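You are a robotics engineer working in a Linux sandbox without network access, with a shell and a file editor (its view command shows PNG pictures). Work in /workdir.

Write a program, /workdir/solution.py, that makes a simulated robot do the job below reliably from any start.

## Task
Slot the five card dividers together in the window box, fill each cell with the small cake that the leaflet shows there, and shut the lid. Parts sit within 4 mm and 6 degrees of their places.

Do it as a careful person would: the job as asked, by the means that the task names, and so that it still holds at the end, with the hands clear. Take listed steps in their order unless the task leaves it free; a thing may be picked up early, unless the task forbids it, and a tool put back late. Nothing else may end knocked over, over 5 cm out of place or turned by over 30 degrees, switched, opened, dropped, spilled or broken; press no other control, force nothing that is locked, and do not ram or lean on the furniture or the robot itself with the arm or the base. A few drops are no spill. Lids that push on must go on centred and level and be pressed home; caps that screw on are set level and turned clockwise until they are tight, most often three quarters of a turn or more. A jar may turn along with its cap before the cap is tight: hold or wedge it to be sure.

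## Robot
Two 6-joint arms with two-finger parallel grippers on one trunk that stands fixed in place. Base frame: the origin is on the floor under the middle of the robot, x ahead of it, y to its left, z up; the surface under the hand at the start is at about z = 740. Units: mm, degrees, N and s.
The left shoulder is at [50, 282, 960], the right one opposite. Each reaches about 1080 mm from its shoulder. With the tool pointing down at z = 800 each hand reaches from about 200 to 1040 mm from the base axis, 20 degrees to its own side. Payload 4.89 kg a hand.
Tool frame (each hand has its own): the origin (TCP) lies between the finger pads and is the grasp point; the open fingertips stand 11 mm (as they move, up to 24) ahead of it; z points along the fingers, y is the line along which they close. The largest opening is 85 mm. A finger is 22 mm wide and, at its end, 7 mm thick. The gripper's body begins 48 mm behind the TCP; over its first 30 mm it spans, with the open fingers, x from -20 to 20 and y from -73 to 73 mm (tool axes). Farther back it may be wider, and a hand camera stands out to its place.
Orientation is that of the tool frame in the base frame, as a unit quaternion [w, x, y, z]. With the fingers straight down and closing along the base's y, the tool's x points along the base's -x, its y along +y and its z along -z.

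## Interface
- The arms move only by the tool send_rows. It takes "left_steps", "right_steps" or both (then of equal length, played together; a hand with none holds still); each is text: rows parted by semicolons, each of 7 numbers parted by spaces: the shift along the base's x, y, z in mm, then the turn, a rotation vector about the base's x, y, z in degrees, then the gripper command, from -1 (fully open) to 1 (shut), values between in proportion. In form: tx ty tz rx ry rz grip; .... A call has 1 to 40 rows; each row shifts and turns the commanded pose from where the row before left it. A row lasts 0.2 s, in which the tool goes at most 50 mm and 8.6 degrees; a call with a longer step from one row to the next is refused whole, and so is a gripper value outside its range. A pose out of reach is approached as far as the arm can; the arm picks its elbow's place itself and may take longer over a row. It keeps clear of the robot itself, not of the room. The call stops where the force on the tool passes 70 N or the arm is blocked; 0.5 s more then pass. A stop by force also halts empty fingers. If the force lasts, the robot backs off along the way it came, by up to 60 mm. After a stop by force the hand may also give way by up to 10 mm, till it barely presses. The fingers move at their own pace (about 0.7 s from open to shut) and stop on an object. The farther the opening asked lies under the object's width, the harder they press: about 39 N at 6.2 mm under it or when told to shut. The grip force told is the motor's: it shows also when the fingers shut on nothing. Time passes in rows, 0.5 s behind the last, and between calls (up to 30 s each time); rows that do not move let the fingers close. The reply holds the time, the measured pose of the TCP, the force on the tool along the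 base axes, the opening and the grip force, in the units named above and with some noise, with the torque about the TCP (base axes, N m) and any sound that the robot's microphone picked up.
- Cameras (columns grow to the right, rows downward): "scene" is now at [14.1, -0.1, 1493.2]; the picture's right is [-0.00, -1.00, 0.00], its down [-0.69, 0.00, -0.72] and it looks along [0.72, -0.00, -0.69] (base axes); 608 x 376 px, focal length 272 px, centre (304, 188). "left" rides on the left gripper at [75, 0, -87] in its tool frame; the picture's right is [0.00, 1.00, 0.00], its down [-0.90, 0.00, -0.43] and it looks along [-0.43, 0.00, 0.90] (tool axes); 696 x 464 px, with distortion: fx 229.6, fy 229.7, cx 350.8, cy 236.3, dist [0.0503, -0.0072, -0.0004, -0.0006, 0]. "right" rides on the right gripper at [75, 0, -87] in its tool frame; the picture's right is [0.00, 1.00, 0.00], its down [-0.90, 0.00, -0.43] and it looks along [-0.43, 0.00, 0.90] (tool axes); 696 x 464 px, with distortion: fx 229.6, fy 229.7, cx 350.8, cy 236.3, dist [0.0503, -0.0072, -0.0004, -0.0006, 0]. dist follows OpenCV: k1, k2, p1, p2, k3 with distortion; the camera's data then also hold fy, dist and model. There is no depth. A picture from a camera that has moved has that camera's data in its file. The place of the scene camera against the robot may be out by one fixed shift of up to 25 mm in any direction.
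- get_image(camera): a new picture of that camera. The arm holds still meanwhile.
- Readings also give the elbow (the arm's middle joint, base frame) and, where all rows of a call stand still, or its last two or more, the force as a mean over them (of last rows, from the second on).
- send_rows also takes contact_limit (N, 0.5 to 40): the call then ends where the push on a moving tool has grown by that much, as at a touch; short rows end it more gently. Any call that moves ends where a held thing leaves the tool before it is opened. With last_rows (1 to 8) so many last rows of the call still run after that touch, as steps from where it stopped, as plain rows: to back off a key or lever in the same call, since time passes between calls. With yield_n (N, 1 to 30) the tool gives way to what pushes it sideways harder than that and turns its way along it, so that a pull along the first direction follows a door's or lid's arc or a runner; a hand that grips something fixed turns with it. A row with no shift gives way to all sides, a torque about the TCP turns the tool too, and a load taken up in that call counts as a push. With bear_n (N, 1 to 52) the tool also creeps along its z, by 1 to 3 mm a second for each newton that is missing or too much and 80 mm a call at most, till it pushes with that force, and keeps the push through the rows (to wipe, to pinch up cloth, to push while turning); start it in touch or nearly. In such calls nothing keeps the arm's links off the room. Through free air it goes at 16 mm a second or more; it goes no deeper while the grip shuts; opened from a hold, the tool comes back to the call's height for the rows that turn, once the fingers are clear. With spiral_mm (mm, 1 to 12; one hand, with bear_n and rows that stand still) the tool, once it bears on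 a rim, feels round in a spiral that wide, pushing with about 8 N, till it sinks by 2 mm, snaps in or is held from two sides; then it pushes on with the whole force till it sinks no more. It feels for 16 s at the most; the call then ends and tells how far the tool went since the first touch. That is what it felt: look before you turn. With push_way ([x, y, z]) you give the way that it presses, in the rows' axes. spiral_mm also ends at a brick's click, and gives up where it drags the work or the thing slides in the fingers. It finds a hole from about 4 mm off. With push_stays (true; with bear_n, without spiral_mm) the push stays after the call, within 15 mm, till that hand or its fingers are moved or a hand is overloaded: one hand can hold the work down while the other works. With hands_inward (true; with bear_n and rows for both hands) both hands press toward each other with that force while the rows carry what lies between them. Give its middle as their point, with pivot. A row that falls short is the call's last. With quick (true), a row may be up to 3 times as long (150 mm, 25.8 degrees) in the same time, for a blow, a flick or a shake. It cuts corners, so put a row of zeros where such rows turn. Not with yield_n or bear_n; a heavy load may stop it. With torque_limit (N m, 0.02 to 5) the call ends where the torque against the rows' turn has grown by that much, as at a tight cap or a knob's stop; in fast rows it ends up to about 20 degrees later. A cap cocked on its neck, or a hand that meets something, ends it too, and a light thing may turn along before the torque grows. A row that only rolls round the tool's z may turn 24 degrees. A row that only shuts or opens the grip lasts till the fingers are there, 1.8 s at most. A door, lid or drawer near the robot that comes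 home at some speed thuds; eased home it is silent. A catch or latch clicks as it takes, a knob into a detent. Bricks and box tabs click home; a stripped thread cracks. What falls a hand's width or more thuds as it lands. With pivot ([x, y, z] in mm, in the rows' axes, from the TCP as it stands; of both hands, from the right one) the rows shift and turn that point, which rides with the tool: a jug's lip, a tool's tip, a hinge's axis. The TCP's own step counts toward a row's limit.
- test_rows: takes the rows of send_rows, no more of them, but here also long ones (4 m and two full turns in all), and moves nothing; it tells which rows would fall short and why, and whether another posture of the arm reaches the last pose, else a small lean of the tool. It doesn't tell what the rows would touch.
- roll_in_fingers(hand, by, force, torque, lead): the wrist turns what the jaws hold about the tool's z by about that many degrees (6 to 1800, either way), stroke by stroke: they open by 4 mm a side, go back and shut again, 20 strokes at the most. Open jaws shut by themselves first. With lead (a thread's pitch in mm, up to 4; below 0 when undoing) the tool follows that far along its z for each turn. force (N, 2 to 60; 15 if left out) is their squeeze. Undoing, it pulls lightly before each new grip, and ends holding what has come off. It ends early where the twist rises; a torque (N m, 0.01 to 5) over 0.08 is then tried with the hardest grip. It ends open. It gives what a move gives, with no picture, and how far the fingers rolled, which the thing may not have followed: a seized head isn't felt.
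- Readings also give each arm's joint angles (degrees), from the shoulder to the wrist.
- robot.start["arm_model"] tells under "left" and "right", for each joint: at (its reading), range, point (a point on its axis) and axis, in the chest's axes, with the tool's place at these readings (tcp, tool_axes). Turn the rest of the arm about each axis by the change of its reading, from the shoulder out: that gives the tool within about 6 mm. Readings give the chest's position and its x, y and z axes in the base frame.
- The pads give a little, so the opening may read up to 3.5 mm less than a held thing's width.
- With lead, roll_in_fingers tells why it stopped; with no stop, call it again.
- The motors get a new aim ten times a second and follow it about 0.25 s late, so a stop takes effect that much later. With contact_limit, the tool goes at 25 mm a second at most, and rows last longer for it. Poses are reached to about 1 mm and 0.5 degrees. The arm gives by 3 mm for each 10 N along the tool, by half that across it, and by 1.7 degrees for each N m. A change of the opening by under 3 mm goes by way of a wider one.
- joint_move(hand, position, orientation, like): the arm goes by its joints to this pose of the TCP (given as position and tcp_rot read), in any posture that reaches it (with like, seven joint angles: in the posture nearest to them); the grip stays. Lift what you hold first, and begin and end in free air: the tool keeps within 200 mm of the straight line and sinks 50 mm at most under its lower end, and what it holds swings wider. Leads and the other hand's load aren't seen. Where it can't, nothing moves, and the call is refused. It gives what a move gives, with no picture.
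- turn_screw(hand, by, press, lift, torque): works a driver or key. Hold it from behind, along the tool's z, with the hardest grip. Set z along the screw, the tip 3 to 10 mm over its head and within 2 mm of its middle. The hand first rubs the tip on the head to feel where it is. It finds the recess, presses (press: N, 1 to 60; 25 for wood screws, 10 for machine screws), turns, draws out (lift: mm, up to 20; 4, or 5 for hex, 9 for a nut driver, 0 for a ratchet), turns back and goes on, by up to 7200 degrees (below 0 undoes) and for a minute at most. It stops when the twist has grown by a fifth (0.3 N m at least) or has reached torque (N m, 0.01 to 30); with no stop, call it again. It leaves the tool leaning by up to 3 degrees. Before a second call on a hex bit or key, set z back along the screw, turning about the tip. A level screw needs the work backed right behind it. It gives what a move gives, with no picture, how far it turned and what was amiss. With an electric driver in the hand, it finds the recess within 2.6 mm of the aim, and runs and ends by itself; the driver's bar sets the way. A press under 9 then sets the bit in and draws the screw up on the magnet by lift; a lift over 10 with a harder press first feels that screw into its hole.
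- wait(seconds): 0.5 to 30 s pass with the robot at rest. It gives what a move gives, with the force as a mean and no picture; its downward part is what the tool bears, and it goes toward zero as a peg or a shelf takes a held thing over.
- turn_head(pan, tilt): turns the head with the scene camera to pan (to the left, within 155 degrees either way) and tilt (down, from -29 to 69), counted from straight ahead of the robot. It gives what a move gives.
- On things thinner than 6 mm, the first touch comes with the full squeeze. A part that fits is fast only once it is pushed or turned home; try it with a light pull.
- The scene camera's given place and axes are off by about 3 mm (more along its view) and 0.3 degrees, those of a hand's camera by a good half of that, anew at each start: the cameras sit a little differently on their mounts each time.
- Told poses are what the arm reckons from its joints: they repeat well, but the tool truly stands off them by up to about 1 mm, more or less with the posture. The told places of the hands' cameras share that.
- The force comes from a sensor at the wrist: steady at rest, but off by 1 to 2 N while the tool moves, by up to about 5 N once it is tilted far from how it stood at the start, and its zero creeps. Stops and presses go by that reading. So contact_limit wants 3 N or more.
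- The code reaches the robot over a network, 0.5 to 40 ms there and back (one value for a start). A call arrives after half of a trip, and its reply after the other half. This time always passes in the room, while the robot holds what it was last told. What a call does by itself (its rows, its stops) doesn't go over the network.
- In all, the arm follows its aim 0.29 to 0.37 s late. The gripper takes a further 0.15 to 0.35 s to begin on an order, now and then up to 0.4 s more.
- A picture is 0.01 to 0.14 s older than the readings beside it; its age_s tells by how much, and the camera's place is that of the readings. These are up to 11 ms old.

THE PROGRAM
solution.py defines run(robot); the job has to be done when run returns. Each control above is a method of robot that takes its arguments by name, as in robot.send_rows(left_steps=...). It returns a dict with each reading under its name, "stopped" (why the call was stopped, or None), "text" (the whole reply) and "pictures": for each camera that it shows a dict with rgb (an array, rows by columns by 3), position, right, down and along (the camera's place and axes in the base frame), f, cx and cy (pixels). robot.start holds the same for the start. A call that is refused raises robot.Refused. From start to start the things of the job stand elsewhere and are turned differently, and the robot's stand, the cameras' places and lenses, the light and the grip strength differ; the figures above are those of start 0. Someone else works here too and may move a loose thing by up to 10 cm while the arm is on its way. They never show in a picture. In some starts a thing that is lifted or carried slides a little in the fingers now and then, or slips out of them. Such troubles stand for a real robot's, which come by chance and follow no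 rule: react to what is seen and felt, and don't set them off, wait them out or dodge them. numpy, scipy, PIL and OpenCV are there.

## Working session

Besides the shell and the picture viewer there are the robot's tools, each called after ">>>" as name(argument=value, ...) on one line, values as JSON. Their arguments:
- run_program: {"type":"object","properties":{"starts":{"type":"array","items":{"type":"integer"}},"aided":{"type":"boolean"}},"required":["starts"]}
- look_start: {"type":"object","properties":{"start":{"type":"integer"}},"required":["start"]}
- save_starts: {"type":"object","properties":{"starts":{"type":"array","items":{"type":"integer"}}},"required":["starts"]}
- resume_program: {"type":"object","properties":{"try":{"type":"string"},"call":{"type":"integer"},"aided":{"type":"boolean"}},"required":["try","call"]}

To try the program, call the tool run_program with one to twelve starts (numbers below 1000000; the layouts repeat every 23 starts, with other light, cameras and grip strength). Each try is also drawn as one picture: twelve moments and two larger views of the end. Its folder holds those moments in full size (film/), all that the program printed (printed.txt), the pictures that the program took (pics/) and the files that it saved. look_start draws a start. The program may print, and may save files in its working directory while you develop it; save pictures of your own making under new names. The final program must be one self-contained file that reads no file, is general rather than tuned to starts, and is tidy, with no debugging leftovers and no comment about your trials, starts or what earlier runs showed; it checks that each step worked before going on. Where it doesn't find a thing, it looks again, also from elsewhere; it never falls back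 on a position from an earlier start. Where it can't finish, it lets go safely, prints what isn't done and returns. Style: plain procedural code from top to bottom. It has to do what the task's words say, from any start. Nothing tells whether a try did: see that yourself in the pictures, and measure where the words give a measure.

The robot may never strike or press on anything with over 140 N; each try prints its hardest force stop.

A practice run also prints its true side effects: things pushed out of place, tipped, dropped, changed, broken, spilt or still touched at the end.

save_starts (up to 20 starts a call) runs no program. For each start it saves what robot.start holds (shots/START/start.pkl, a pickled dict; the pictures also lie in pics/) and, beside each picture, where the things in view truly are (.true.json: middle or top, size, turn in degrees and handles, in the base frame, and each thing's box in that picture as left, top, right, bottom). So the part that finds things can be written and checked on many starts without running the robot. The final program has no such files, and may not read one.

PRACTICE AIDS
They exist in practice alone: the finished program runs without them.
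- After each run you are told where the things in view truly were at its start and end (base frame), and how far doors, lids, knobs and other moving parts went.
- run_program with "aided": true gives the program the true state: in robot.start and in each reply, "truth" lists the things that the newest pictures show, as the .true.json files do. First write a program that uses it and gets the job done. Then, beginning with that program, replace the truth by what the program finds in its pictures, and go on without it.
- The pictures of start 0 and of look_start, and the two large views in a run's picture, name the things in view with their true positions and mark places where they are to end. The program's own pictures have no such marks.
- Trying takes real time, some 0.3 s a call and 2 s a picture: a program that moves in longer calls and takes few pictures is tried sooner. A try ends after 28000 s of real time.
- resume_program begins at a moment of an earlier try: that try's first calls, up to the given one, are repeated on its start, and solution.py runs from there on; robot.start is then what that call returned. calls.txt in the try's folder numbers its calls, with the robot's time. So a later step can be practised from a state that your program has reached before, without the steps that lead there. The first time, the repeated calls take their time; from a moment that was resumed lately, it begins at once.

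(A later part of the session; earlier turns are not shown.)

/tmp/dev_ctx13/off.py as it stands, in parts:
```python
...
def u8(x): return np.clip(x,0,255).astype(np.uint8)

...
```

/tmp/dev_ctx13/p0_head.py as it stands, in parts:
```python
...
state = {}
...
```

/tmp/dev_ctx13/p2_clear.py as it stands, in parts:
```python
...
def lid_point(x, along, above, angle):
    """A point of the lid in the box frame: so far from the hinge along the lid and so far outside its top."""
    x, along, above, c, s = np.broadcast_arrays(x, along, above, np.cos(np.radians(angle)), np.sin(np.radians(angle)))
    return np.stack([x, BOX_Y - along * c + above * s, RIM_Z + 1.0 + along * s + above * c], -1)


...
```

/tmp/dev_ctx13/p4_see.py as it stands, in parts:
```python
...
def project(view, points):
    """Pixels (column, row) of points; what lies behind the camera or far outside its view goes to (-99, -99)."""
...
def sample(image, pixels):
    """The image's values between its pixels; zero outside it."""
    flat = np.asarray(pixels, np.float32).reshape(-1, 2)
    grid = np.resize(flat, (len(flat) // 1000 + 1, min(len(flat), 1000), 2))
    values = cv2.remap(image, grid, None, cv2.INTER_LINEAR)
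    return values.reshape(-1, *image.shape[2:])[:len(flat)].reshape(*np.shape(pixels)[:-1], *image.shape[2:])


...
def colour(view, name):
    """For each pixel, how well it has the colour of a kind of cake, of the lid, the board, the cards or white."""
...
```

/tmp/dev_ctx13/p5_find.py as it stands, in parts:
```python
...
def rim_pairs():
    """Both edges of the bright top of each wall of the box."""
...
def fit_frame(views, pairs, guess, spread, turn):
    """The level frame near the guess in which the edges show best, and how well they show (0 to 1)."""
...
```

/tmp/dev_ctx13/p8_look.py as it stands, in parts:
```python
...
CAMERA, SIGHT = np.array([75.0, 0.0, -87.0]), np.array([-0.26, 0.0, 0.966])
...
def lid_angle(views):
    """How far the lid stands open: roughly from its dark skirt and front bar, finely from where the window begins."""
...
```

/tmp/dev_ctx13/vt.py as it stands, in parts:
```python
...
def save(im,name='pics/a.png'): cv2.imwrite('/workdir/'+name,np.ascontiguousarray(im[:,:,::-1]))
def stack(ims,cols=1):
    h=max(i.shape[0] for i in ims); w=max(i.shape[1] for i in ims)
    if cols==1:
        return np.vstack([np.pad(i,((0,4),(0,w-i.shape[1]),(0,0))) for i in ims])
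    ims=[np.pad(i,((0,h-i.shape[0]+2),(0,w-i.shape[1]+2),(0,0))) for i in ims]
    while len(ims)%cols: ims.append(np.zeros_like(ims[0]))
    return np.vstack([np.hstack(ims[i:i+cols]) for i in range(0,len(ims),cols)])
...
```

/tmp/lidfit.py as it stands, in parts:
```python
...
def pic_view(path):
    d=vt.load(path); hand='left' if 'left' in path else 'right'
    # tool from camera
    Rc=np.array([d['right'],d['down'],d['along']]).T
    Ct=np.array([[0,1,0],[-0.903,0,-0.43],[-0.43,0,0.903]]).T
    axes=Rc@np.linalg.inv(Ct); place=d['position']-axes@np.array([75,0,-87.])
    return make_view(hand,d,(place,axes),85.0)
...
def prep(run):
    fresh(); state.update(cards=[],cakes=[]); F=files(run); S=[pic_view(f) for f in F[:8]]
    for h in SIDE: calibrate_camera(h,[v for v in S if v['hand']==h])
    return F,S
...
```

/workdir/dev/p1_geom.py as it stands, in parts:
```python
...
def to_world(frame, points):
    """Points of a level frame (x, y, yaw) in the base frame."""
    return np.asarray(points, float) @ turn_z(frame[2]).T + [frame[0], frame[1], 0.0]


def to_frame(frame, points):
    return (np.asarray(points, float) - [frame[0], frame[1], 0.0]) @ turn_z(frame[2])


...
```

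```bash
cd /workdir; cat /tmp/lidfit.py; cat dev/vt.py; cat dev/p4*.py
```

```text
import sys; sys.path.insert(0,'/workdir/dev')
from off import *
import os,json
def pic_view(path):
    d=vt.load(path); hand='left' if 'left' in path else 'right'
    # tool from camera
    Rc=np.array([d['right'],d['down'],d['along']]).T
    Ct=np.array([[0,1,0],[-0.903,0,-0.43],[-0.43,0,0.903]]).T
    axes=Rc@np.linalg.inv(Ct); place=d['position']-axes@np.array([75,0,-87.])
    return make_view(hand,d,(place,axes),85.0)
def files(run): return sorted([f for f in glob.glob(f'/workdir/runs/{run}/pics/*.png') if 'scene' not in f and not os.path.basename(f).startswith('000')],key=lambda x:int(os.path.basename(x).split('_')[0]))
def prep(run):
    fresh(); state.update(cards=[],cakes=[]); F=files(run); S=[pic_view(f) for f in F[:8]]
    for h in SIDE: calibrate_camera(h,[v for v in S if v['hand']==h])
    return F,S
def lid_scores(views,box,angles):
    out=[]
    for a in angles:
        x=np.linspace(-130,130,14)[:,None]
        bar=lid_point(x,np.array([120.0,124.0,128.0,111.0]),0.0,a)
        out.append(share(views,'lid',to_world(box,bar)).mean(0)@(1,1,1,-3)/3.0)
    return np.array(out)
import numpy as np, cv2, json
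np.set_printoptions(suppress=True, precision=2, linewidth=160)
def load(path):
    path=path.replace('.png','')
    d=json.load(open(path+'.json'))
    for k in ('position','right','down','along','dist'):
        if k in d: d[k]=np.array(d[k],float)
    d['rgb']=cv2.imread(path+'.png')[:,:,::-1].copy()
    return d
def proj(c,P):
    P=np.asarray(P,float)-c['position']
    z=P@c['along']; x=P@c['right']/z; y=P@c['down']/z
    if 'dist' in c:
        k1,k2,p1,p2,k3=c['dist']; r2=x*x+y*y; s=1+r2*(k1+r2*(k2+r2*k3))
        x,y=x*s+2*p1*x*y+p2*(r2+2*x*x),y*s+p1*(r2+2*y*y)+2*p2*x*y
    return np.stack([c['f']*x+c['cx'],c.get('fy',c['f'])*y+c['cy']],-1)
def rect(c,o,u,v,ur,vr,s=4,grid=10,gain=1):
    a=np.arange(ur[0],ur[1],1/s); b=np.arange(vr[0],vr[1],1/s)
    P=np.array(o,float)+a[None,:,None]*np.array(u,float)+b[:,None,None]*np.array(v,float)
    m=proj(c,P).astype(np.float32)
    im=cv2.remap(c['rgb'],m[...,0],m[...,1],cv2.INTER_CUBIC)
    im=np.clip(im*float(gain),0,255).astype(np.uint8)
    if grid:
        for x in np.arange(np.ceil(ur[0]/grid)*grid,ur[1],grid):
            for y in np.arange(np.ceil(vr[0]/grid)*grid,vr[1],grid):
                cv2.circle(im,(int(round((x-ur[0])*s)),int(round((y-vr[0])*s))),1,(255,0,0) if x==0 or y==0 else (0,255,255),-1)
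    return im
def save(im,name='pics/a.png'): cv2.imwrite('/workdir/'+name,np.ascontiguousarray(im[:,:,::-1]))
def stack(ims,cols=1):
    h=max(i.shape[0] for i in ims); w=max(i.shape[1] for i in ims)
    if cols==1:
        return np.vstack([np.pad(i,((0,4),(0,w-i.shape[1]),(0,0))) for i in ims])
    ims=[np.pad(i,((0,h-i.shape[0]+2),(0,w-i.shape[1]+2),(0,0))) for i in ims]
    while len(ims)%cols: ims.append(np.zeros_like(ims[0]))
    return np.vstack([np.hstack(ims[i:i+cols]) for i in range(0,len(ims),cols)])
import pickle,glob,os
def records(run):
    D=pickle.load(open(f'/workdir/runs/{run}/data.pkl','rb'))
    f=sorted([x for x in glob.glob(f'/workdir/runs/{run}/pics/*.png') if not os.path.basename(x).startswith('000_')],key=lambda x:int(os.path.basename(x).split('_')[0]))
    f=[x for x in f if "scene" not in x]
    f=f[len(f)-len(D):]
    for d,x in zip(D,f): d['cam']['rgb']=cv2.imread(x)[:,:,::-1].copy(); d['file']=x
    return D


# ---------------------------------------------------------------- pictures

def project(view, points):
    """Pixels (column, row) of points; what lies behind the camera or far outside its view goes to (-99, -99)."""
    local = (np.asarray(points, float) - view["place"]) @ view["axes"]
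    depth = np.maximum(local[..., 2], 1e-3)
    x, y = local[..., 0] / depth, local[..., 1] / depth
    square = np.minimum(x * x + y * y, 4.0)
    k1, k2, p1, p2, k3 = view["dist"]
    gain = 1.0 + square * (k1 + square * (k2 + square * k3))
    bent = np.stack([x * gain + 2 * p1 * x * y + p2 * (square + 2 * x * x),
                     y * gain + 2 * p2 * x * y + p1 * (square + 2 * y * y)], -1)
    return np.where(square[..., None] < 4.0, bent * view["focal"] + view["centre"], -99.0)


def sample(image, pixels):
    """The image's values between its pixels; zero outside it."""
    flat = np.asarray(pixels, np.float32).reshape(-1, 2)
    grid = np.resize(flat, (len(flat) // 1000 + 1, min(len(flat), 1000), 2))
    values = cv2.remap(image, grid, None, cv2.INTER_LINEAR)
    return values.reshape(-1, *image.shape[2:])[:len(flat)].reshape(*np.shape(pixels)[:-1], *image.shape[2:])


def outline(view, points):
    """A mask of the convex body with these corners."""
    mask = np.zeros(view["rgb"].shape[:2], np.uint8)
    pixels = project(view, points).reshape(-1, 2)
    pixels = pixels[pixels[:, 0] != -99.0]
    if len(pixels) > 2:
        cv2.fillConvexPoly(mask, cv2.convexHull(np.round(pixels).astype(np.int32)), 1)
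    return mask > 0


def make_view(hand, shot, tool, width):
    """A hand camera's picture with its geometry, and a mask of what the gripper leaves free."""
    place, axes = tool
    view = {"hand": hand, "rgb": np.asarray(shot["rgb"], np.float32), "tool": tool, "told": np.array(shot["position"]),
            "place": np.array(shot["position"]) + axes @ state["mount"][hand], "dist": np.array(shot["dist"], float),
            "axes": np.array([shot["right"], shot["down"], shot["along"]]).T,
            "focal": np.array([shot["f"], shot["fy"]]), "centre": np.array([shot["cx"], shot["cy"]]) - 0.5,
            "colours": {}}
    tip, hidden = tip_lead(width), np.zeros(view["rgb"].shape[:2], bool)
    for side in (-1, 1):
        pad = combinations((-13, 13), side * np.array([width / 2 - 1, width / 2 + 10]), (tip + 1, tip - 40))
        link = combinations((-16, 16), side * np.array([width / 2, width / 2 + 20]), (tip - 30, tip - 45))
        root = combinations((-20, 20), side * np.array([10.0, 76.0]), (-58, -66))
        hidden |= outline(view, place + pad @ axes.T) | outline(view, place + np.vstack([link, root]) @ axes.T)
    hidden[378:] = True
    view["free"] = (~hidden).astype(np.float32)
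    view["grey"] = cv2.GaussianBlur(view["rgb"].mean(2) / 170.0, (0, 0), 0.6)
    return view


def edge(start, end, bright, spacing=2.0):
    """Pairs of points along a straight edge: on its bright side and on its dark side."""
    start, end = np.asarray(start, float), np.asarray(end, float)
    points = np.linspace(start, end, max(2, int(np.linalg.norm(end - start) / spacing)))
    return np.stack([points + bright, points - bright], 1)


def contrast(view, pairs, level=0.2):
    """For each pair of points, how much brighter the first is, levelling off toward 1; 0 where they are hidden."""
    pixels = project(view, pairs)
    grey = sample(view["grey"], pixels)
    step = grey[..., 0] - grey[..., 1]
    return step / (abs(step) + level) * (sample(view["free"], pixels).min(-1) > 0.99)


def climb(score, start, steps, rounds=2, precision=0.02):
    """The nearest peak of a function, found with a simplex whose first steps are given."""
    start, steps = np.asarray(start, float), np.asarray(steps, float)
    best = np.zeros(len(start))
    for size in 0.4 ** np.arange(rounds):
        simplex = best + size * np.vstack([np.zeros(len(start)), np.eye(len(start))])
        best = optimize.minimize(lambda x: -score(start + x * steps), best, method="Nelder-Mead",
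                                 options={"initial_simplex": simplex, "xatol": precision, "fatol": 1.0}).x
    return start + best * steps


def calibrate_camera(hand, views):
    """Finds where the camera truly sits, from the edges of the open finger pads, and what white looks like to it."""
    near, far, tip, root, pairs = 9.5, -10.5, 10.3, -24.9, []
    for side in (-1, 1):
        face, rubber, back = side * 42.5, side * 45.3, side * 50.5
        pairs += [edge((near, rubber, tip - 2), (near, rubber, root + 2), (0, side * 0.45, 0), 1.5),
                  edge((near, rubber + side, root), (near, back - side, root), (0, 0, 0.6), 0.4),
                  edge((near, back, tip - 22), (near, back, root + 2), (0, -side * 0.45, 0), 1.5),
                  edge((near, face + side, tip), (near, back - side, tip), (0, 0, 0.8), 0.4),
                  edge((near - 2, face, tip), (far + 3, face, tip), (0, -side * 0.5, 0), 1.5),
                  edge((far, face, tip - 4), (far, face, root + 4), (0, -side * 0.6, 0), 1.5)]
    view = dict(views[0], grey=np.max([view["grey"] for view in views], 0), free=np.ones_like(views[0]["free"]))
    place, axes = view["tool"]
    pads = place + np.vstack(pairs) @ axes.T

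    def score(shift):
        return contrast(dict(view, place=view["told"] + axes @ shift), pads).mean()

    shifts = combinations(np.arange(-5, 6), np.arange(-5, 6), np.arange(-6, 7, 2))
    state["mount"][hand] = climb(score, max(shifts, key=score), [0.7] * 3, 3)
    table, seen = combinations(np.arange(640, 1100, 10), np.arange(-500, 500, 10), [TABLE_Z]), []
    for view in views:
        view["place"] = view["told"] + view["tool"][1] @ state["mount"][hand]
        pixels = project(view, table)
        seen.append(sample(view["rgb"], pixels)[sample(view["free"], pixels) > 0.99])
    seen = np.vstack(seen)
    seen = seen[seen.sum(1) > np.percentile(seen.sum(1), 30)]
    blueness = seen[:, 2] / (seen[:, 0] + 1.0)
    state["white"][hand] = np.median(seen[abs(blueness / np.percentile(blueness, 75) - 1.0) < 0.2], 0)


def ramp(values, zero, one):
    return np.clip((values - zero) / (one - zero), 0.0, 1.0)


def tones(view):
    """Red and blue against green, and light, for each pixel: as logarithms that are zero on the white table."""
    if "tones" not in view:
        logs = np.log((cv2.GaussianBlur(view["rgb"], (0, 0), 0.6) + 6.0) / (state["white"][view["hand"]] + 6.0))
        view["tones"] = np.float32([logs[..., 0] - logs[..., 1], logs[..., 2] - logs[..., 1], logs.mean(2)])
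    return view["tones"]


def colour(view, name):
    """For each pixel, how well it has the colour of a kind of cake, of the lid, the board, the cards or white."""
    if name not in view["colours"]:
        red, blue, light = tones(view)
        rules = {
            "steamed": ((red, 0.15, 0.3), (red - blue, 0.06, 0.16), (blue - 0.4 * light, 0.02, 0.14),
                        (blue, -0.08, 0.02), (light + 2.2 * red, -0.25, 0.0)),
            "sesame": ((-blue - 1.6 * red, 0.06, 0.15), (blue, -0.24, -0.38), (red, 0.07, 0.14)),
            "coconut": ((red, -0.04, -0.18), (blue, -0.12, -0.3)),
            "chocolate": ((light, -0.6, -0.85), (red, 0.1, 0.17), (blue + 0.9 * red, 0.03, 0.12),
                          (blue, 0.16, 0.08), (light + 2.2 * red, 0.0, -0.2)),
            "yam": ((blue, 0.12, 0.3), (blue - red, -0.08, 0.04), (red, 0.04, 0.12)),
            "yam in glare": ((blue, 0.03, 0.11), (red, 0.13, 0.19), (red, 0.36, 0.3), (light, -0.8, -0.65),
                             (light, -0.12, -0.25)),
            "lid": ((red, -0.02, -0.1), (blue, 0.03, 0.12), (light, -0.25, -0.45)),
            "board": ((blue, -0.15, -0.23), (red, 0.08, 0.15), (-blue - 1.6 * red, 0.15, 0.06)),
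            "card": ((blue + 0.9 * red, 0.1, 0.03), (red, 0.1, 0.17), (light, -0.7, -0.95)),
            "white": ((abs(red), 0.14, 0.08), (abs(blue + 0.04), 0.18, 0.1), (light, -0.95, -0.7))}
        fits = [np.min([ramp(*rule) for rule in rules[key]], 0) for key in rules if key.startswith(name)]
        view["colours"][name] = np.max(fits, 0) * view["free"]
    return view["colours"][name]


def past_lid(view):
    """The view without what the four bars of the lid hide."""
    hidden, wide, long = np.zeros(view["free"].shape, bool), BOX_X + 5.0, LID_LENGTH + 2.0
    for xs, alongs in (((-wide, wide), (0, 16)), ((-wide, wide), (long - 18, long)), ((-wide, 19 - wide), (0, long)),
                       ((wide - 19, wide), (0, long))):
        bar = combinations(np.linspace(*xs, 7), np.linspace(*alongs, 7), (2.0, -1.0 - LID_SKIRT))
        hidden |= outline(view, to_world(state["box"], lid_point(*bar.T, state["lid"])))
    return dict(view, free=view["free"] * ~hidden, colours={})


def share(views, name, points):
    """How much of a colour the views show at these points, as a mean over those that see them."""
    total, count = 0.0, 0.3
    for view in views:
        pixels = project(view, points)
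        total, count = total + sample(colour(view, name), pixels), count + sample(view["free"], pixels)
    return total / count
```

```bash
cd /workdir; cat > /tmp/e.py <<'EOF'
exec(open('/tmp/lidfit.py').read())
F,S=prep('064_start254')
N=lambda f:int(os.path.basename(f).split('_')[0])
state['box']=box=np.array([772,144,-87.]); ims=[]
G=[f for f in F if N(f)>=1942]
print([N(f) for f in G[:12]])
for i in range(1,len(G),3):
    vs=[pic_view(f) for f in G[i:i+3]]
    print([N(f) for f in G[i:i+3]],lid_angle(vs), vs[0]['tool'][0])
for f in G[:10]+G[-2:]:
    im=u8(pic_view(f)['rgb'][40:330,130:570]).copy(); cv2.putText(im,str(N(f)),(4,18),0,0.6,(255,255,0),2); ims.append(im)
save(stack(ims,3))
EOF
python3 /tmp/e.py
```

```text
[1942, 1953, 1956, 1959, 1968, 1971, 1974, 1983, 1986, 1989, 2000, 2003]
[1953, 1956, 1959] 18.0 [760.66 138.87 963.97]
[1968, 1971, 1974] 18.0 [761.46 138.6  964.44]
[1983, 1986, 1989] 18.0 [761.34 138.96 964.08]
[2000, 2003, 2006] 18.0 [761.58 138.23 963.29]
[2015, 2018, 2021] 18.0 [760.95 139.15 963.68]
[2031, 2034, 2037] 18.0 [761.34 138.19 964.49]
[2048, 2051, 2054] 18.0 [761.7  138.58 964.47]
[2063, 2066, 2069] 18.0 [761.3  138.24 964.76]
[2078, 2081, 2084] 18.0 [761.25 138.4  963.95]
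[2095, 2098, 2101] 18.0 [761.99 138.45 964.47]
[2111, 2114, 2117] 18.0 [761.7  138.83 964.16]
[2126, 2129, 2133] 18.0 [761.79 138.67 963.85]
[2144, 2147, 2150] 18.0 [761.38 139.22 964.96]
[2159, 2162, 2165] 16.5 [762.06 139.15 964.83]
[2174, 2177, 2180] 18.0 [761.55 138.9  964.82]
[2191, 2194, 2197] 18.0 [762.37 139.1  964.15]
[2207, 2210, 2214] 18.0 [761.94 138.49 964.6 ]
[2223, 2226, 2229] 16.5 [761.56 138.42 964.63]
```

View /workdir/pics/a.png

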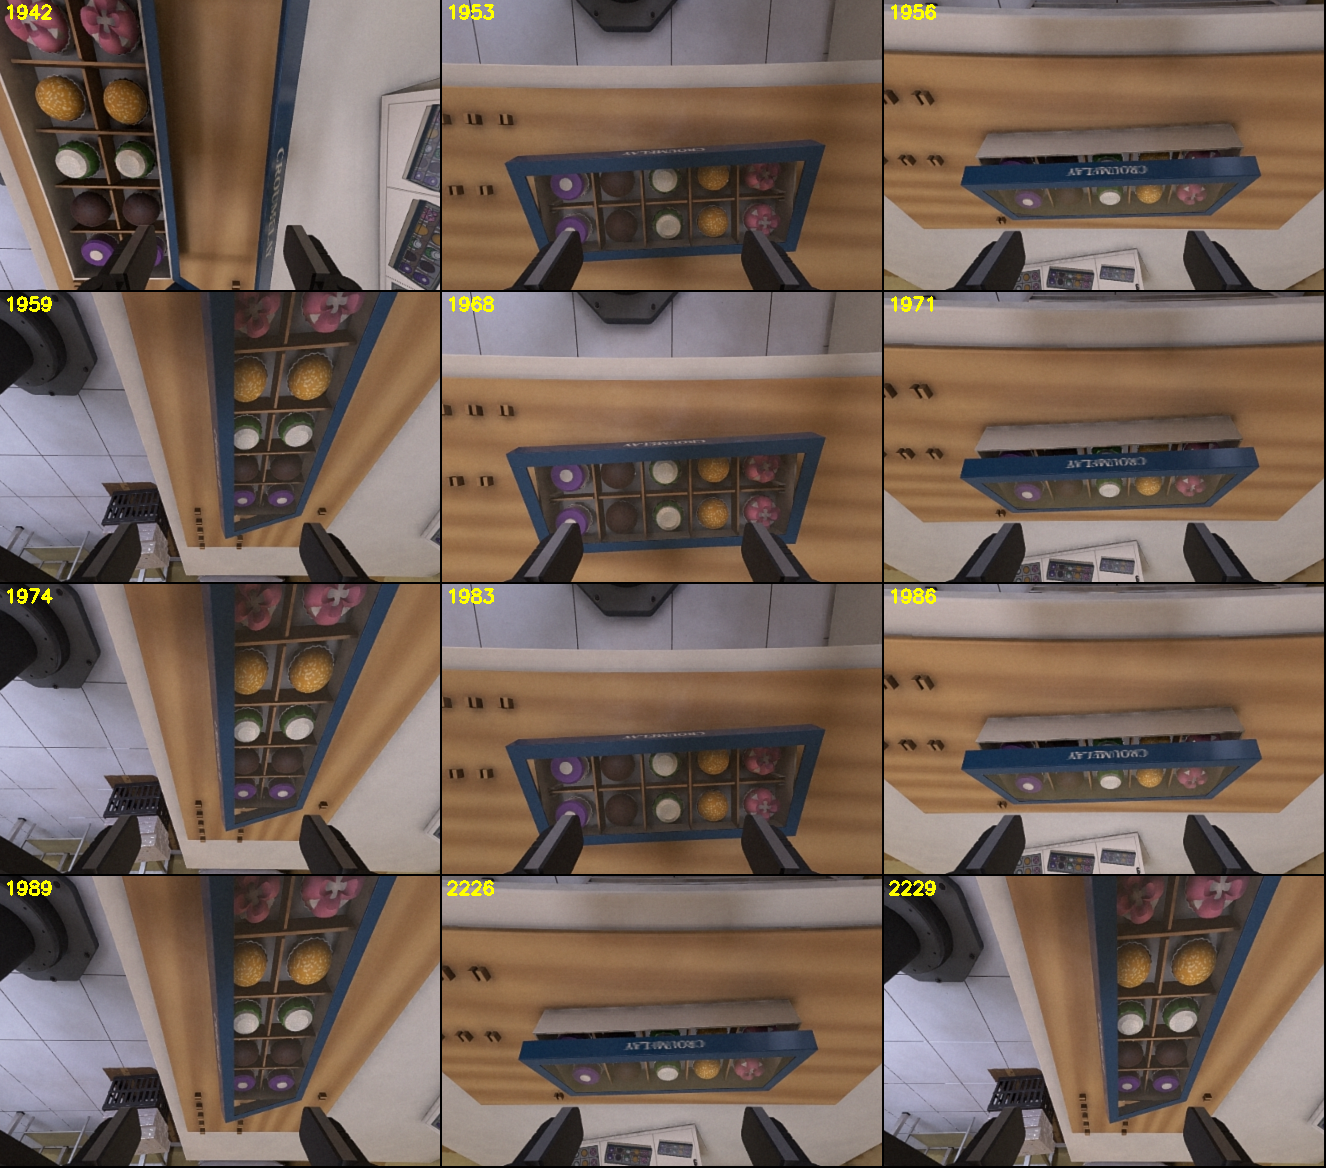

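```bash
cd /workdir; cat > /tmp/e.py <<'EOF'
exec(open('/tmp/lidfit.py').read())
N=lambda f:int(os.path.basename(f).split('_')[0])
for run,box in (('064_start254',[772,144,-87.]),('064_start253',[771,80,-76.]),('064_start257',[780,3,-89.])):
    F,S=prep(run)
    state['box']=box=np.array(box)
    G=[f for f in F if N(f)>=1924][:14] if '254' in run else F[-8:]
    for f in G:
        v=pic_view(f); p,a=v['tool']
        t=p+a@CAMERA+a@SIGHT*270
        b,q=fit_frame([v],rim_pairs(),box,4.0,4/3)
        print(N(f),'tcp in box',to_frame(box,p),'target',to_frame(box,t),'fit',b-box,round(q,2), 'z',a[:,2])
EOF
python3 /tmp/e.py; for s in 253 257; do tail -22 runs/064_start$s/calls.txt | tr '\n' ';'; echo; done; awk '$1>1855 && $1<1900' runs/064_start254/calls.txt | tr '\n' ';'
```

```text
1924 tcp in box [-86.75  31.52 872.18] target [-88.77 -18.35 705.64] fit [-1.38 -1.4  -1.21] 0.29 z [-0.26 -0.   -0.97]
1927 tcp in box [  3.24  30.61 872.48] target [ -0.2  -19.18 705.94] fit [ 2.2  -1.45 -1.38] 0.3 z [-0.26  0.   -0.97]
1930 tcp in box [ 94.05  28.28 872.49] target [ 92.09 -21.56 705.93] fit [-0.67 -1.35 -0.97] 0.24 z [-0.26 -0.   -0.97]
1933 tcp in box [  3.65  30.64 912.11] target [  0.51 -19.08 745.54] fit [ 1.59 -1.41 -1.21] 0.26 z [-0.26  0.   -0.97]
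1936 tcp in box [ -1.23 -62.26 914.49] target [  3.34   6.13 754.7 ] fit [-1.17 -1.32 -1.4 ] 0.23 z [ 0.42 -0.01 -0.91]
1939 tcp in box [-42.64 -17.18 914.17] target [ 26.7  -20.52 754.77] fit [-0.67 -3.01 -1.1 ] 0.16 z [ 0.   -0.42 -0.91]
1942 tcp in box [  4.77 105.79 936.92] target [ -0.26 105.49 763.13] fit [-0.29 -3.66 -0.29] 0.08 z [-0.  0. -1.]
1953 tcp in box [  4.53 -11.59 963.97] target [  1.51 -61.05 797.32] fit [-1.14 -2.44  0.08] 0.07 z [-0.26  0.   -0.97]
1956 tcp in box [  -1.47 -129.06  957.24] target [  2.64 -60.71 797.43] fit [-2.24 -2.49  0.31] 0.04 z [ 0.42 -0.   -0.91]
1959 tcp in box [-66.81 -57.39 957.36] target [  3.17 -59.83 798.23] fit [-1.48  1.79 -0.52] 0.06 z [ 0.01 -0.43 -0.9 ]
1968 tcp in box [  4.84 -10.81 964.44] target [  2.01 -60.45 797.84] fit [-0.7  -2.38 -0.1 ] 0.08 z [-0.26  0.   -0.97]
1971 tcp in box [  -1.92 -129.58  957.17] target [  1.42 -60.99 797.43] fit [-1.69 -1.98  0.21] 0.04 z [ 0.42  0.   -0.91]
1974 tcp in box [-66.26 -56.56 957.17] target [  2.59 -60.59 797.57] fit [-1.41 -1.79 -0.29] 0.06 z [-0.   -0.42 -0.91]
1983 tcp in box [  4.48 -10.91 964.08] target [  1.8  -60.74 797.54] fit [-0.76 -2.65 -0.17] 0.08 z [-0.26  0.   -0.97]
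740 tcp in box [137.6   17.28 875.15] target [ 89.36   4.04 708.64] fit [2.85 1.94 0.21] 0.69 z [-0.13  0.23 -0.97]
745 tcp in box [-14.8   48.22 912.79] target [ -1.44   0.49 746.14] fit [ 0.8  -0.02  0.28] 0.67 z [-0.22 -0.13 -0.97]
748 tcp in box [-11.11 -40.67 914.4 ] target [  5.7   26.09 754.76] fit [-0.44  0.82  0.09] 0.54 z [ 0.42 -0.   -0.91]
751 tcp in box [-42.72  11.76 914.61] target [ 24.28  -4.8  755.04] fit [1.3  2.67 0.17] 0.51 z [ 0.   -0.42 -0.91]
754 tcp in box [ -2.12 126.22 935.77] target [ -7.23 125.98 761.98] fit [1.23 1.52 0.39] 0.55 z [-0.  0. -1.]
764 tcp in box [ 11.9    9.04 963.74] target [ -0.85 -38.68 797.05] fit [-0.36  0.01  0.16] 0.0 z [-0.26  0.   -0.97]
767 tcp in box [ -17.62 -105.65  957.18] target [ -0.71 -38.62 797.66] fit [-0.93 -5.55  0.1 ] 0.04 z [ 0.42 -0.   -0.91]
770 tcp in box [ 66.01 -55.86 956.78] target [ -1.09 -39.18 797.25] fit [-2.8  -5.71  0.22] 0.08 z [-0.    0.42 -0.91]
648 tcp in box [113.39  41.21 874.22] target [ 88.14  -2.14 707.75] fit [-0.55  0.81 -0.72] 0.6 z [-0.23  0.13 -0.96]
652 tcp in box [-42.74  25.46 912.3 ] target [ -1.61  -0.33 745.37] fit [-0.29  0.54 -0.69] 0.59 z [-0.13 -0.22 -0.97]
655 tcp in box [ -1.89 -43.42 914.89] target [  0.05  25.4  755.24] fit [-0.73  0.33 -0.68] 0.55 z [ 0.42 -0.   -0.91]
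658 tcp in box [-44.75   0.82 914.17] target [ 24.06  -0.47 754.52] fit [ 0.57 -1.75 -0.62] 0.55 z [-0.   -0.42 -0.91]
662 tcp in box [-102.8  126.4  936.1] target [-71.18 125.97 765.14] fit [ 1.13 -0.67 -0.8 ] 0.56 z [ 0.   -0.21 -0.98]
672 tcp in box [-23.45   5.03 963.88] target [  0.08 -39.   797.34] fit [ 5.17 -4.54 -0.65] 0.06 z [-0.23 -0.13 -0.97]
675 tcp in box [  -0.76 -108.95  957.36] target [  0.83 -39.41 798.03] fit [-2.19 -5.8  -0.77] 0.07 z [ 0.43 -0.   -0.9 ]
678 tcp in box [-68.19 -38.33 957.56] target [  0.44 -39.67 797.84] fit [-5.07  2.44 -0.56] 0.05 z [-0.   -0.42 -0.91]
696 1062.5 s get_image;697 1068.3 s send_rows;698 1069.1 s send_rows;699 1069.1 s get_image;700 1070.8 s send_rows;701 1079.4 s send_rows;702 1088.0 s send_rows;703 1090.4 s send_rows;704 1094.7 s send_rows;705 1096.1 s send_rows;706 1097.4 s send_rows;707 1100.6 s send_rows;708 1101.4 s send_rows;709 1101.4 s get_image;710 1103.4 s send_rows;711 1104.2 s send_rows;712 1104.3 s get_image;713 1107.9 s send_rows;714 1108.7 s send_rows;715 1108.7 s get_image;716 1109.6 s send_rows;717 1113.4 s send_rows;
605 891.0 s get_image;606 896.4 s send_rows;607 897.2 s send_rows;608 897.3 s get_image;609 899.0 s send_rows;610 907.6 s send_rows;611 916.2 s send_rows;612 918.7 s send_rows;613 923.1 s send_rows;614 924.5 s send_rows;615 925.8 s send_rows;616 930.5 s send_rows;617 931.3 s send_rows;618 931.3 s get_image;619 933.8 s send_rows;620 934.6 s send_rows;621 934.7 s get_image;622 938.3 s send_rows;623 939.2 s send_rows;624 939.2 s get_image;625 940.1 s send_rows;626 943.8 s send_rows;
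1856 2737.7 s get_image;1857 2739.4 s send_rows;1858 2740.3 s send_rows;1859 2740.3 s get_image;1860 2742.4 s send_rows;1861 2743.3 s send_rows;1862 2743.3 s get_image;1863 2747.0 s send_rows;1864 2747.9 s send_rows;1865 2747.9 s get_image;1866 2753.4 s send_rows;1867 2754.3 s send_rows;1868 2754.3 s get_image;1869 2756.1 s send_rows;1870 2764.7 s send_rows;1871 2773.4 s send_rows;1872 2775.9 s send_rows;1873 2780.2 s send_rows;1874 2781.8 s send_rows;1875 2783.1 s send_rows;1876 2786.8 s send_rows;1877 2787.7 s send_rows;1878 2787.7 s get_image;1879 2789.8 s send_rows;1880 2790.6 s send_rows;1881 2790.7 s get_image;1882 2794.4 s send_rows;1883 2795.2 s send_rows;1884 2795.2 s get_image;1885 2797.1 s send_rows;1886 2798.8 s send_rows;1887 2806.7 s send_rows;1888 2810.9 s send_rows;1889 2812.6 s send_rows;1890 2813.9 s send_rows;1891 2817.6 s send_rows;1892 2818.4 s send_rows;1893 2818.4 s get_image;1894 2820.5 s send_rows;1895 2821.4 s send_rows;1896 2821.4 s get_image;1897 2825.1 s send_rows;1898 2826.0 s send_rows;1899 2826.0 s get_image;
```

```bash
cd /workdir; cat > /tmp/e.py <<'EOF'
exec(open('/tmp/lidfit.py').read())
N=lambda f:int(os.path.basename(f).split('_')[0])
F,S=prep('064_start254')
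end=np.array([772,144,-87.]); box=np.array([*to_world(end,(1,-19,0))[:2],-88.])
state['box']=box
for f in [f for f in F if 1850<=N(f)<=1959]:
    v=pic_view(f); p,a=v['tool']
    b,q=fit_frame([v],rim_pairs(),box,6.0,2)
    print(N(f),'tcp in box',to_frame(box,p),'fit',b, round(q,2))
EOF
python3 /tmp/e.py; sed -n 1,182p dev/p5_find.py
```

```text
1850 tcp in box [ 59.25 -33.8  857.37] fit [752.41 142.41 -88.3 ] 0.58
1854 tcp in box [502.01 -58.5  852.64] fit [753.08 142.01 -90.4 ] 0.0
1857 tcp in box [505.19 -54.88 813.3 ] fit [753.08 142.01 -90.4 ] 0.0
1866 tcp in box [118.2  29.7 858.7] fit [753.86 142.02 -88.74] 0.54
1873 tcp in box [117.41  28.72 858.11] fit [753.94 141.77 -88.75] 0.6
1876 tcp in box [394.59   3.26 853.32] fit [753.08 142.01 -90.4 ] 0.0
1879 tcp in box [397.4    3.48 814.01] fit [753.08 142.01 -90.4 ] 0.0
1887 tcp in box [117.39 -29.72 859.26] fit [752.96 141.38 -88.28] 0.53
1894 tcp in box [118.29 -27.68 858.75] fit [752.99 141.14 -88.32] 0.62
1898 tcp in box [-88.89  51.22 872.35] fit [752.87 141.83 -88.32] 0.67
1901 tcp in box [  0.8   50.59 872.85] fit [752.46 141.95 -88.29] 0.67
1904 tcp in box [ 90.64  50.54 872.24] fit [752.14 142.2  -88.27] 0.62
1907 tcp in box [  1.68  49.69 911.8 ] fit [752.31 142.27 -88.36] 0.67
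1910 tcp in box [ -1.28 -43.24 914.75] fit [752.77 141.82 -88.21] 0.56
1913 tcp in box [-43.29   1.31 914.55] fit [753.02 140.69 -88.3 ] 0.57
1924 tcp in box [-88.62  48.98 872.18] fit [752.93 142.25 -88.33] 0.65
1927 tcp in box [  1.37  49.64 872.48] fit [752.28 141.86 -88.35] 0.68
1930 tcp in box [ 92.21  48.9  872.49] fit [752.2  142.09 -88.24] 0.62
1933 tcp in box [  1.78  49.68 912.11] fit [752.44 141.95 -88.29] 0.64
1936 tcp in box [ -1.48 -43.29 914.49] fit [752.41 142.07 -88.23] 0.57
1939 tcp in box [-43.66   1.06 914.17] fit [753.2  140.14 -88.23] 0.57
1942 tcp in box [  1.59 124.84 936.92] fit [752.55 140.11 -88.26] 0.56
1953 tcp in box [  3.4    7.47 963.97] fit [754.6  141.73 -91.69] 0.05
1956 tcp in box [  -0.55 -110.09  957.24] fit [753.52 141.42 -89.19] 0.02
1959 tcp in box [-67.13 -39.56 957.36] fit [748.96 140.91 -86.1 ] 0.01


# ---------------------------------------------------------------- finding the board, the box and the cards

def raster(height, pitch):
    """Points of a level grid over the table."""
    x, y = np.meshgrid(np.arange(560.0, 1150.0, pitch), np.arange(-640.0, 640.0, pitch), indexing="ij")
    return np.stack([x, y, np.full_like(x, height)], -1)


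def mean_grey(views, points):
    """The brightness at these points as a mean over the views that see them, the nearer ones counting more."""
    total, count = 0.0, 1e-6
    for view in views:
        pixels = project(view, points)
        weight = sample(view["free"], pixels) * (300.0 / np.linalg.norm(points - view["place"], axis=-1)) ** 3
        total, count = total + weight * sample(view["grey"], pixels), count + weight
    return np.float32(total / count)


def best_place(probes, yaws, pitch):
    """The level frame in which the probes (a map over the raster, points of the frame) add up to the most."""
    margin, best = int(440 / pitch), (-1e9, None)
    padded = [np.pad(np.float32(values), margin) for values, _ in probes]
    rows, columns = probes[0][0].shape
    for yaw in yaws:
        total = np.zeros((rows, columns), np.float32)
        for values, (_, points) in zip(padded, probes):
            for row, column, _ in np.round(to_world((0, 0, yaw), points) / pitch).astype(int) + margin:
                total += values[row:row + rows, column:column + columns] / len(points)
        if total.max() > best[0]:
            best = (total.max(), np.array([*raster(0, pitch).reshape(-1, 3)[total.argmax(), :2], yaw]))
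    return best[1]


def find_board(views):
    """The wooden board's frame, or None."""
    points = raster(BOARD_Z, 3.0)
    wood, square = share(views, "board", points), RING[:, :2] / abs(RING[:, :2]).max(1, keepdims=True)
    inner, outer = (np.pad(square * (BOARD_HALF + margin), ((0, 0), (0, 1))) for margin in (-12.0, 12.0))
    guess = best_place([(wood, inner), (-wood, outer)], np.arange(-10.0, 11.0, 2.0), 3.0)
    near = outside(to_frame(guess, points)[..., :2], -BOARD_HALF, BOARD_HALF) < 25.0
    points = points[ndimage.binary_opening(wood > 0.55, iterations=2) & near]
    if len(points) < 5000:
        return None
    middle, size, yaw = cv2.minAreaRect(np.float32(points[:, :2]))
    if not np.allclose(sorted(size), 2 * BOARD_HALF, 0.0, 25.0):
        return None
    return np.array([*middle, yaw - 90.0 * round(yaw / 90.0)])


def rim_pairs():
    """Both edges of the bright top of each wall of the box."""
    pairs = []
    for side in (-1, 1):
        for depth, inward in ((0.0, -1.2), (WALL, 1.2)):
            x, y = side * (BOX_X - depth), side * (BOX_Y - depth)
            pairs += [edge((8 - BOX_X, y, RIM_Z), (BOX_X - 8, y, RIM_Z), (0, side * inward, 0), 6.0),
                      edge((x, 8 - BOX_Y, RIM_Z), (x, BOX_Y - 8, RIM_Z), (side * inward, 0, 0), 3.0)]
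    return np.vstack(pairs)


def fit_frame(views, pairs, guess, spread, turn):
    """The level frame near the guess in which the edges show best, and how well they show (0 to 1)."""
    def scores(frames):
        points = np.array([to_world(frame, pairs) for frame in frames])
        far = np.linalg.norm(np.subtract(frames, guess)[:, :2], axis=1) / spread
        return np.mean([contrast(view, points).mean(1) for view in views], 0) - 0.015 * far ** 2

    frame = np.array(guess, float)
    steps = np.arange(-spread, spread + 0.1, 1.0)
    turns = np.arange(-turn, turn + 0.01, 0.5)
    for _ in range(2):
        across = [frame + [*(step * heading(frame[2] + 90)[:2]), change] for step in steps for change in turns]
        frame = across[np.argmax(scores(across))]
        along = [frame + step * heading(frame[2]) for step in steps]
        frame = along[np.argmax(scores(along))]
        steps, turns = np.arange(-2.0, 2.1, 1.0), np.array([-0.4, 0.0, 0.4])
    frame = climb(lambda frame: scores([frame])[0], frame, (0.7, 0.7, 0.25), 2, 0.05)
    seen = np.mean([sample(view["free"], project(view, to_world(frame, pairs[:, 0]))).mean() for view in views])
    return frame, scores([frame])[0] / max(seen, 0.3)


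def facing(views, point, distance):
    """The views that show this point from no farther than that over the table."""
    return [view for view in views if np.hypot(*(view["place"][:2] - point[:2])) < distance
            and sample(view["free"], project(view, [point]))[0] > 0.5]


def guess_box(views, angle):
    """The box's frame roughly, from its white inside and from the dark frame of its lid at this angle."""
    lengthwise, probes = np.linspace(-145, 145, 15), []
    for bar in (lid_point(lengthwise, 6.0, 0.0, angle), lid_point(lengthwise, 126.0, -5.0, angle)):
        probes.append((share(views, "lid", raster(bar[0, 2], 3.0)), bar))
    for along in (40.0, 70.0, 100.0):
        ends = lid_point([-BOX_X, BOX_X], along, -4.0, angle)
        probes.append((0.3 * share(views, "lid", raster(ends[0, 2], 3.0)), ends))
    inside = combinations(np.linspace(-140, 140, 5), (-50, 0, 50), [0])
    probes.append((share(views, "white", raster(RIM_Z, 3.0)), inside))
    return best_place(probes, np.arange(-180.0, 180.0, 2.5), 3.0)


def find_box(views):
    """The box's frame from its rim, with the lid as noted or as it may have been knocked; or None."""
    best = (None, 0.1)
    for angle in (state["lid"], 160.0, 95.0, 60.0):
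        guess = guess_box(views, angle)
        near = facing(views, np.array([*guess[:2], RIM_Z]), 330.0)
        if near:
            best = max(best, fit_frame(near, rim_pairs(), guess, 12.0, 4.0), key=lambda fit: fit[1])
        if best[1] > 0.35:
            break
    return best[0]


def card_pairs(length, top, ends=True):
    """Both edges of an upright card's bright top, and the ends of its dark face."""
    pairs = []
    for side in (-1, 1):
        y = side * CARD_THICK / 2
        pairs.append(edge((3 - length / 2, y, top), (length / 2 - 3, y, top), (0, -side * 1.2, 0), length / 30))
        if ends:
            x = side * length / 2
            pairs.append(edge((x, 0, top - 2), (x, 0, top - 20), (side * 1.3, 0, 0), 1.0))
    return np.vstack(pairs)


def find_cards(views):
    """The five dividers in their rack, the long one first, or none."""
    top = BOARD_Z + CARD_HEIGHT
    places = [(0.0, 0.0, LONG_CARD)] + [(-75.0, -38.0 * count, SHORT_CARD) for count in range(1, 5)]
    grey = mean_grey(views, raster(top, 1.5))
    ridges = np.clip((grey - cv2.GaussianBlur(grey, (0, 0), 2.0)) * 15.0, -0.6, 0.6)
    lines = np.vstack([combinations(np.arange(5 - length / 2, length / 2, 10) + x, [y], [0])
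                       for x, y, length in places])
    faces = share(views, "card", raster(top - 8, 1.5))
    yaws = [state["board"][2] + quarter + change for quarter in (0, 90, 180, -90) for change in (-0.7, 0.0, 0.7)]
    rack, cards = best_place([(ridges + 0.5 * faces, lines)], yaws, 1.5), []
    near = facing(views, to_world(rack, (-75.0, -76.0, top)), 400.0)
    if not near:
        return []
    rack, quality = fit_frame(near, np.vstack([card_pairs(length, top) + [x, y, 0] for x, y, length in places]),
                              rack, 14.0, 1.0)
    for (x, y, length), slot in zip(places, (0.0, *SLOTS)):
        frame = np.array([*to_world(rack, (x, y, 0))[:2], rack[2]])
        cards.append({"rack": frame, "frame": frame.copy(), "length": length, "slot": slot, "off": np.zeros(3),
                      "proud": 0.0, "where": "rack"})
    return cards if quality > 0.05 else []


# ---------------------------------------------------------------- reading the leaflet

PRINTED = {"steamed": (0.16, 0.12, -0.06), "sesame": (0.17, -0.37, -0.09), "coconut": (-0.06, 0.0, 0.1),
           "chocolate": (0.04, 0.05, -0.56), "yam": (0.06, 0.26, -0.16)}  # red and blue against green, and light


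def leaflet_panels(view):
    """The dark four-cornered pictures that the view shows at the back of the table, upright and squared up."""
    y, z = np.meshgrid(np.arange(560.0, -560.0, -1.5), np.arange(960.0, 640.0, -1.5))
    x = state["board"][0] + 387.0 + 0.35 * (z - TABLE_Z)
    picture = sample(view["rgb"], project(view, np.stack([x, y, z], -1)))
    grey, panels = cv2.GaussianBlur(picture.mean(2), (0, 0), 1.0), []
    dark = ndimage.binary_fill_holes(grey < 0.66 * ndimage.grey_closing(grey, 71))
    dark = ndimage.binary_opening(dark, np.ones((13, 13)))
    for contour in cv2.findContours(np.uint8(dark), cv2.RETR_EXTERNAL, cv2.CHAIN_APPROX_NONE)[0]:
        contour = np.float32(contour[:, 0])
        corners = contour[np.argmax(contour @ np.array([(-1, -1), (1, -1), (1, 1), (-1, 1)]).T, 0)]
        if max(1500.0, 0.85 * cv2.contourArea(contour)) < cv2.contourArea(corners) < 9000.0:
            warp = cv2.getPerspectiveTransform(corners, np.float32([(0, 0), (155, 0), (155, 68), (0, 68)]))
            panels.append(cv2.warpPerspective(picture, warp, (155, 68)))
    return panels


def read_panel(panel):
    """How badly a picture matches a packed box (hinge at the top), and the kind of cake in each of its cells."""
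    logs = np.log(panel + 6.0) - np.log(np.median(panel, (0, 1)) + 6.0)
    tones = np.stack([logs[..., 0] - logs[..., 1], logs[..., 2] - logs[..., 1], logs.mean(2)], -1)
    cells = np.array([tones[row - 7:row + 8, column - 7:column + 8].mean((0, 1))
                      for column in range(17, 155, 31) for row in (17, 51)])
    misses = np.linalg.norm((cells[:, None] - np.array([PRINTED[kind] for kind in KINDS])) * (1.5, 1, 0.7), axis=-1)
    kinds = [KINDS[index] for index in misses.argmin(1)]
    return misses.min(1).mean() if all(kinds.count(kind) == 2 for kind in KINDS) else 1e3, kinds
```

```bash
cd /workdir; cat > /tmp/e.py <<'EOF'
exec(open('/tmp/lidfit.py').read())
N=lambda f:int(os.path.basename(f).split('_')[0])
ims=[]
for run,box,ang in (('064_start254',[772,144,-87.],18),('064_start257',[780,3,-89.],0)):
    F,S=prep(run)
    state['box']=box=np.array(box)
    x,a=np.meshgrid(np.arange(-180,180,0.6),np.arange(-25,160,0.6))
    P=to_world(box,lid_point(x,a,0.0,ang))
    for f in F[-3:]:
        v=pic_view(f); px=project(v,P)
        im=u8(sample(v['rgb'],px)); c=sample(colour(v,'lid'),px)
        im2=u8(np.stack([c]*3,-1)*255)
        for I in (im,im2):
            for xx in (-156,-138,138,156):
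                for aa in (0,16,115,131): cv2.circle(I,(int((xx+180)/.6),int((aa+25)/.6)),2,(255,0,0),-1)
        ims+= [im,im2]
save(cv2.resize(stack(ims,2),None,fx=0.8,fy=0.8,interpolation=cv2.INTER_AREA))
EOF
python3 /tmp/e.py
```

```text
(no output)
```

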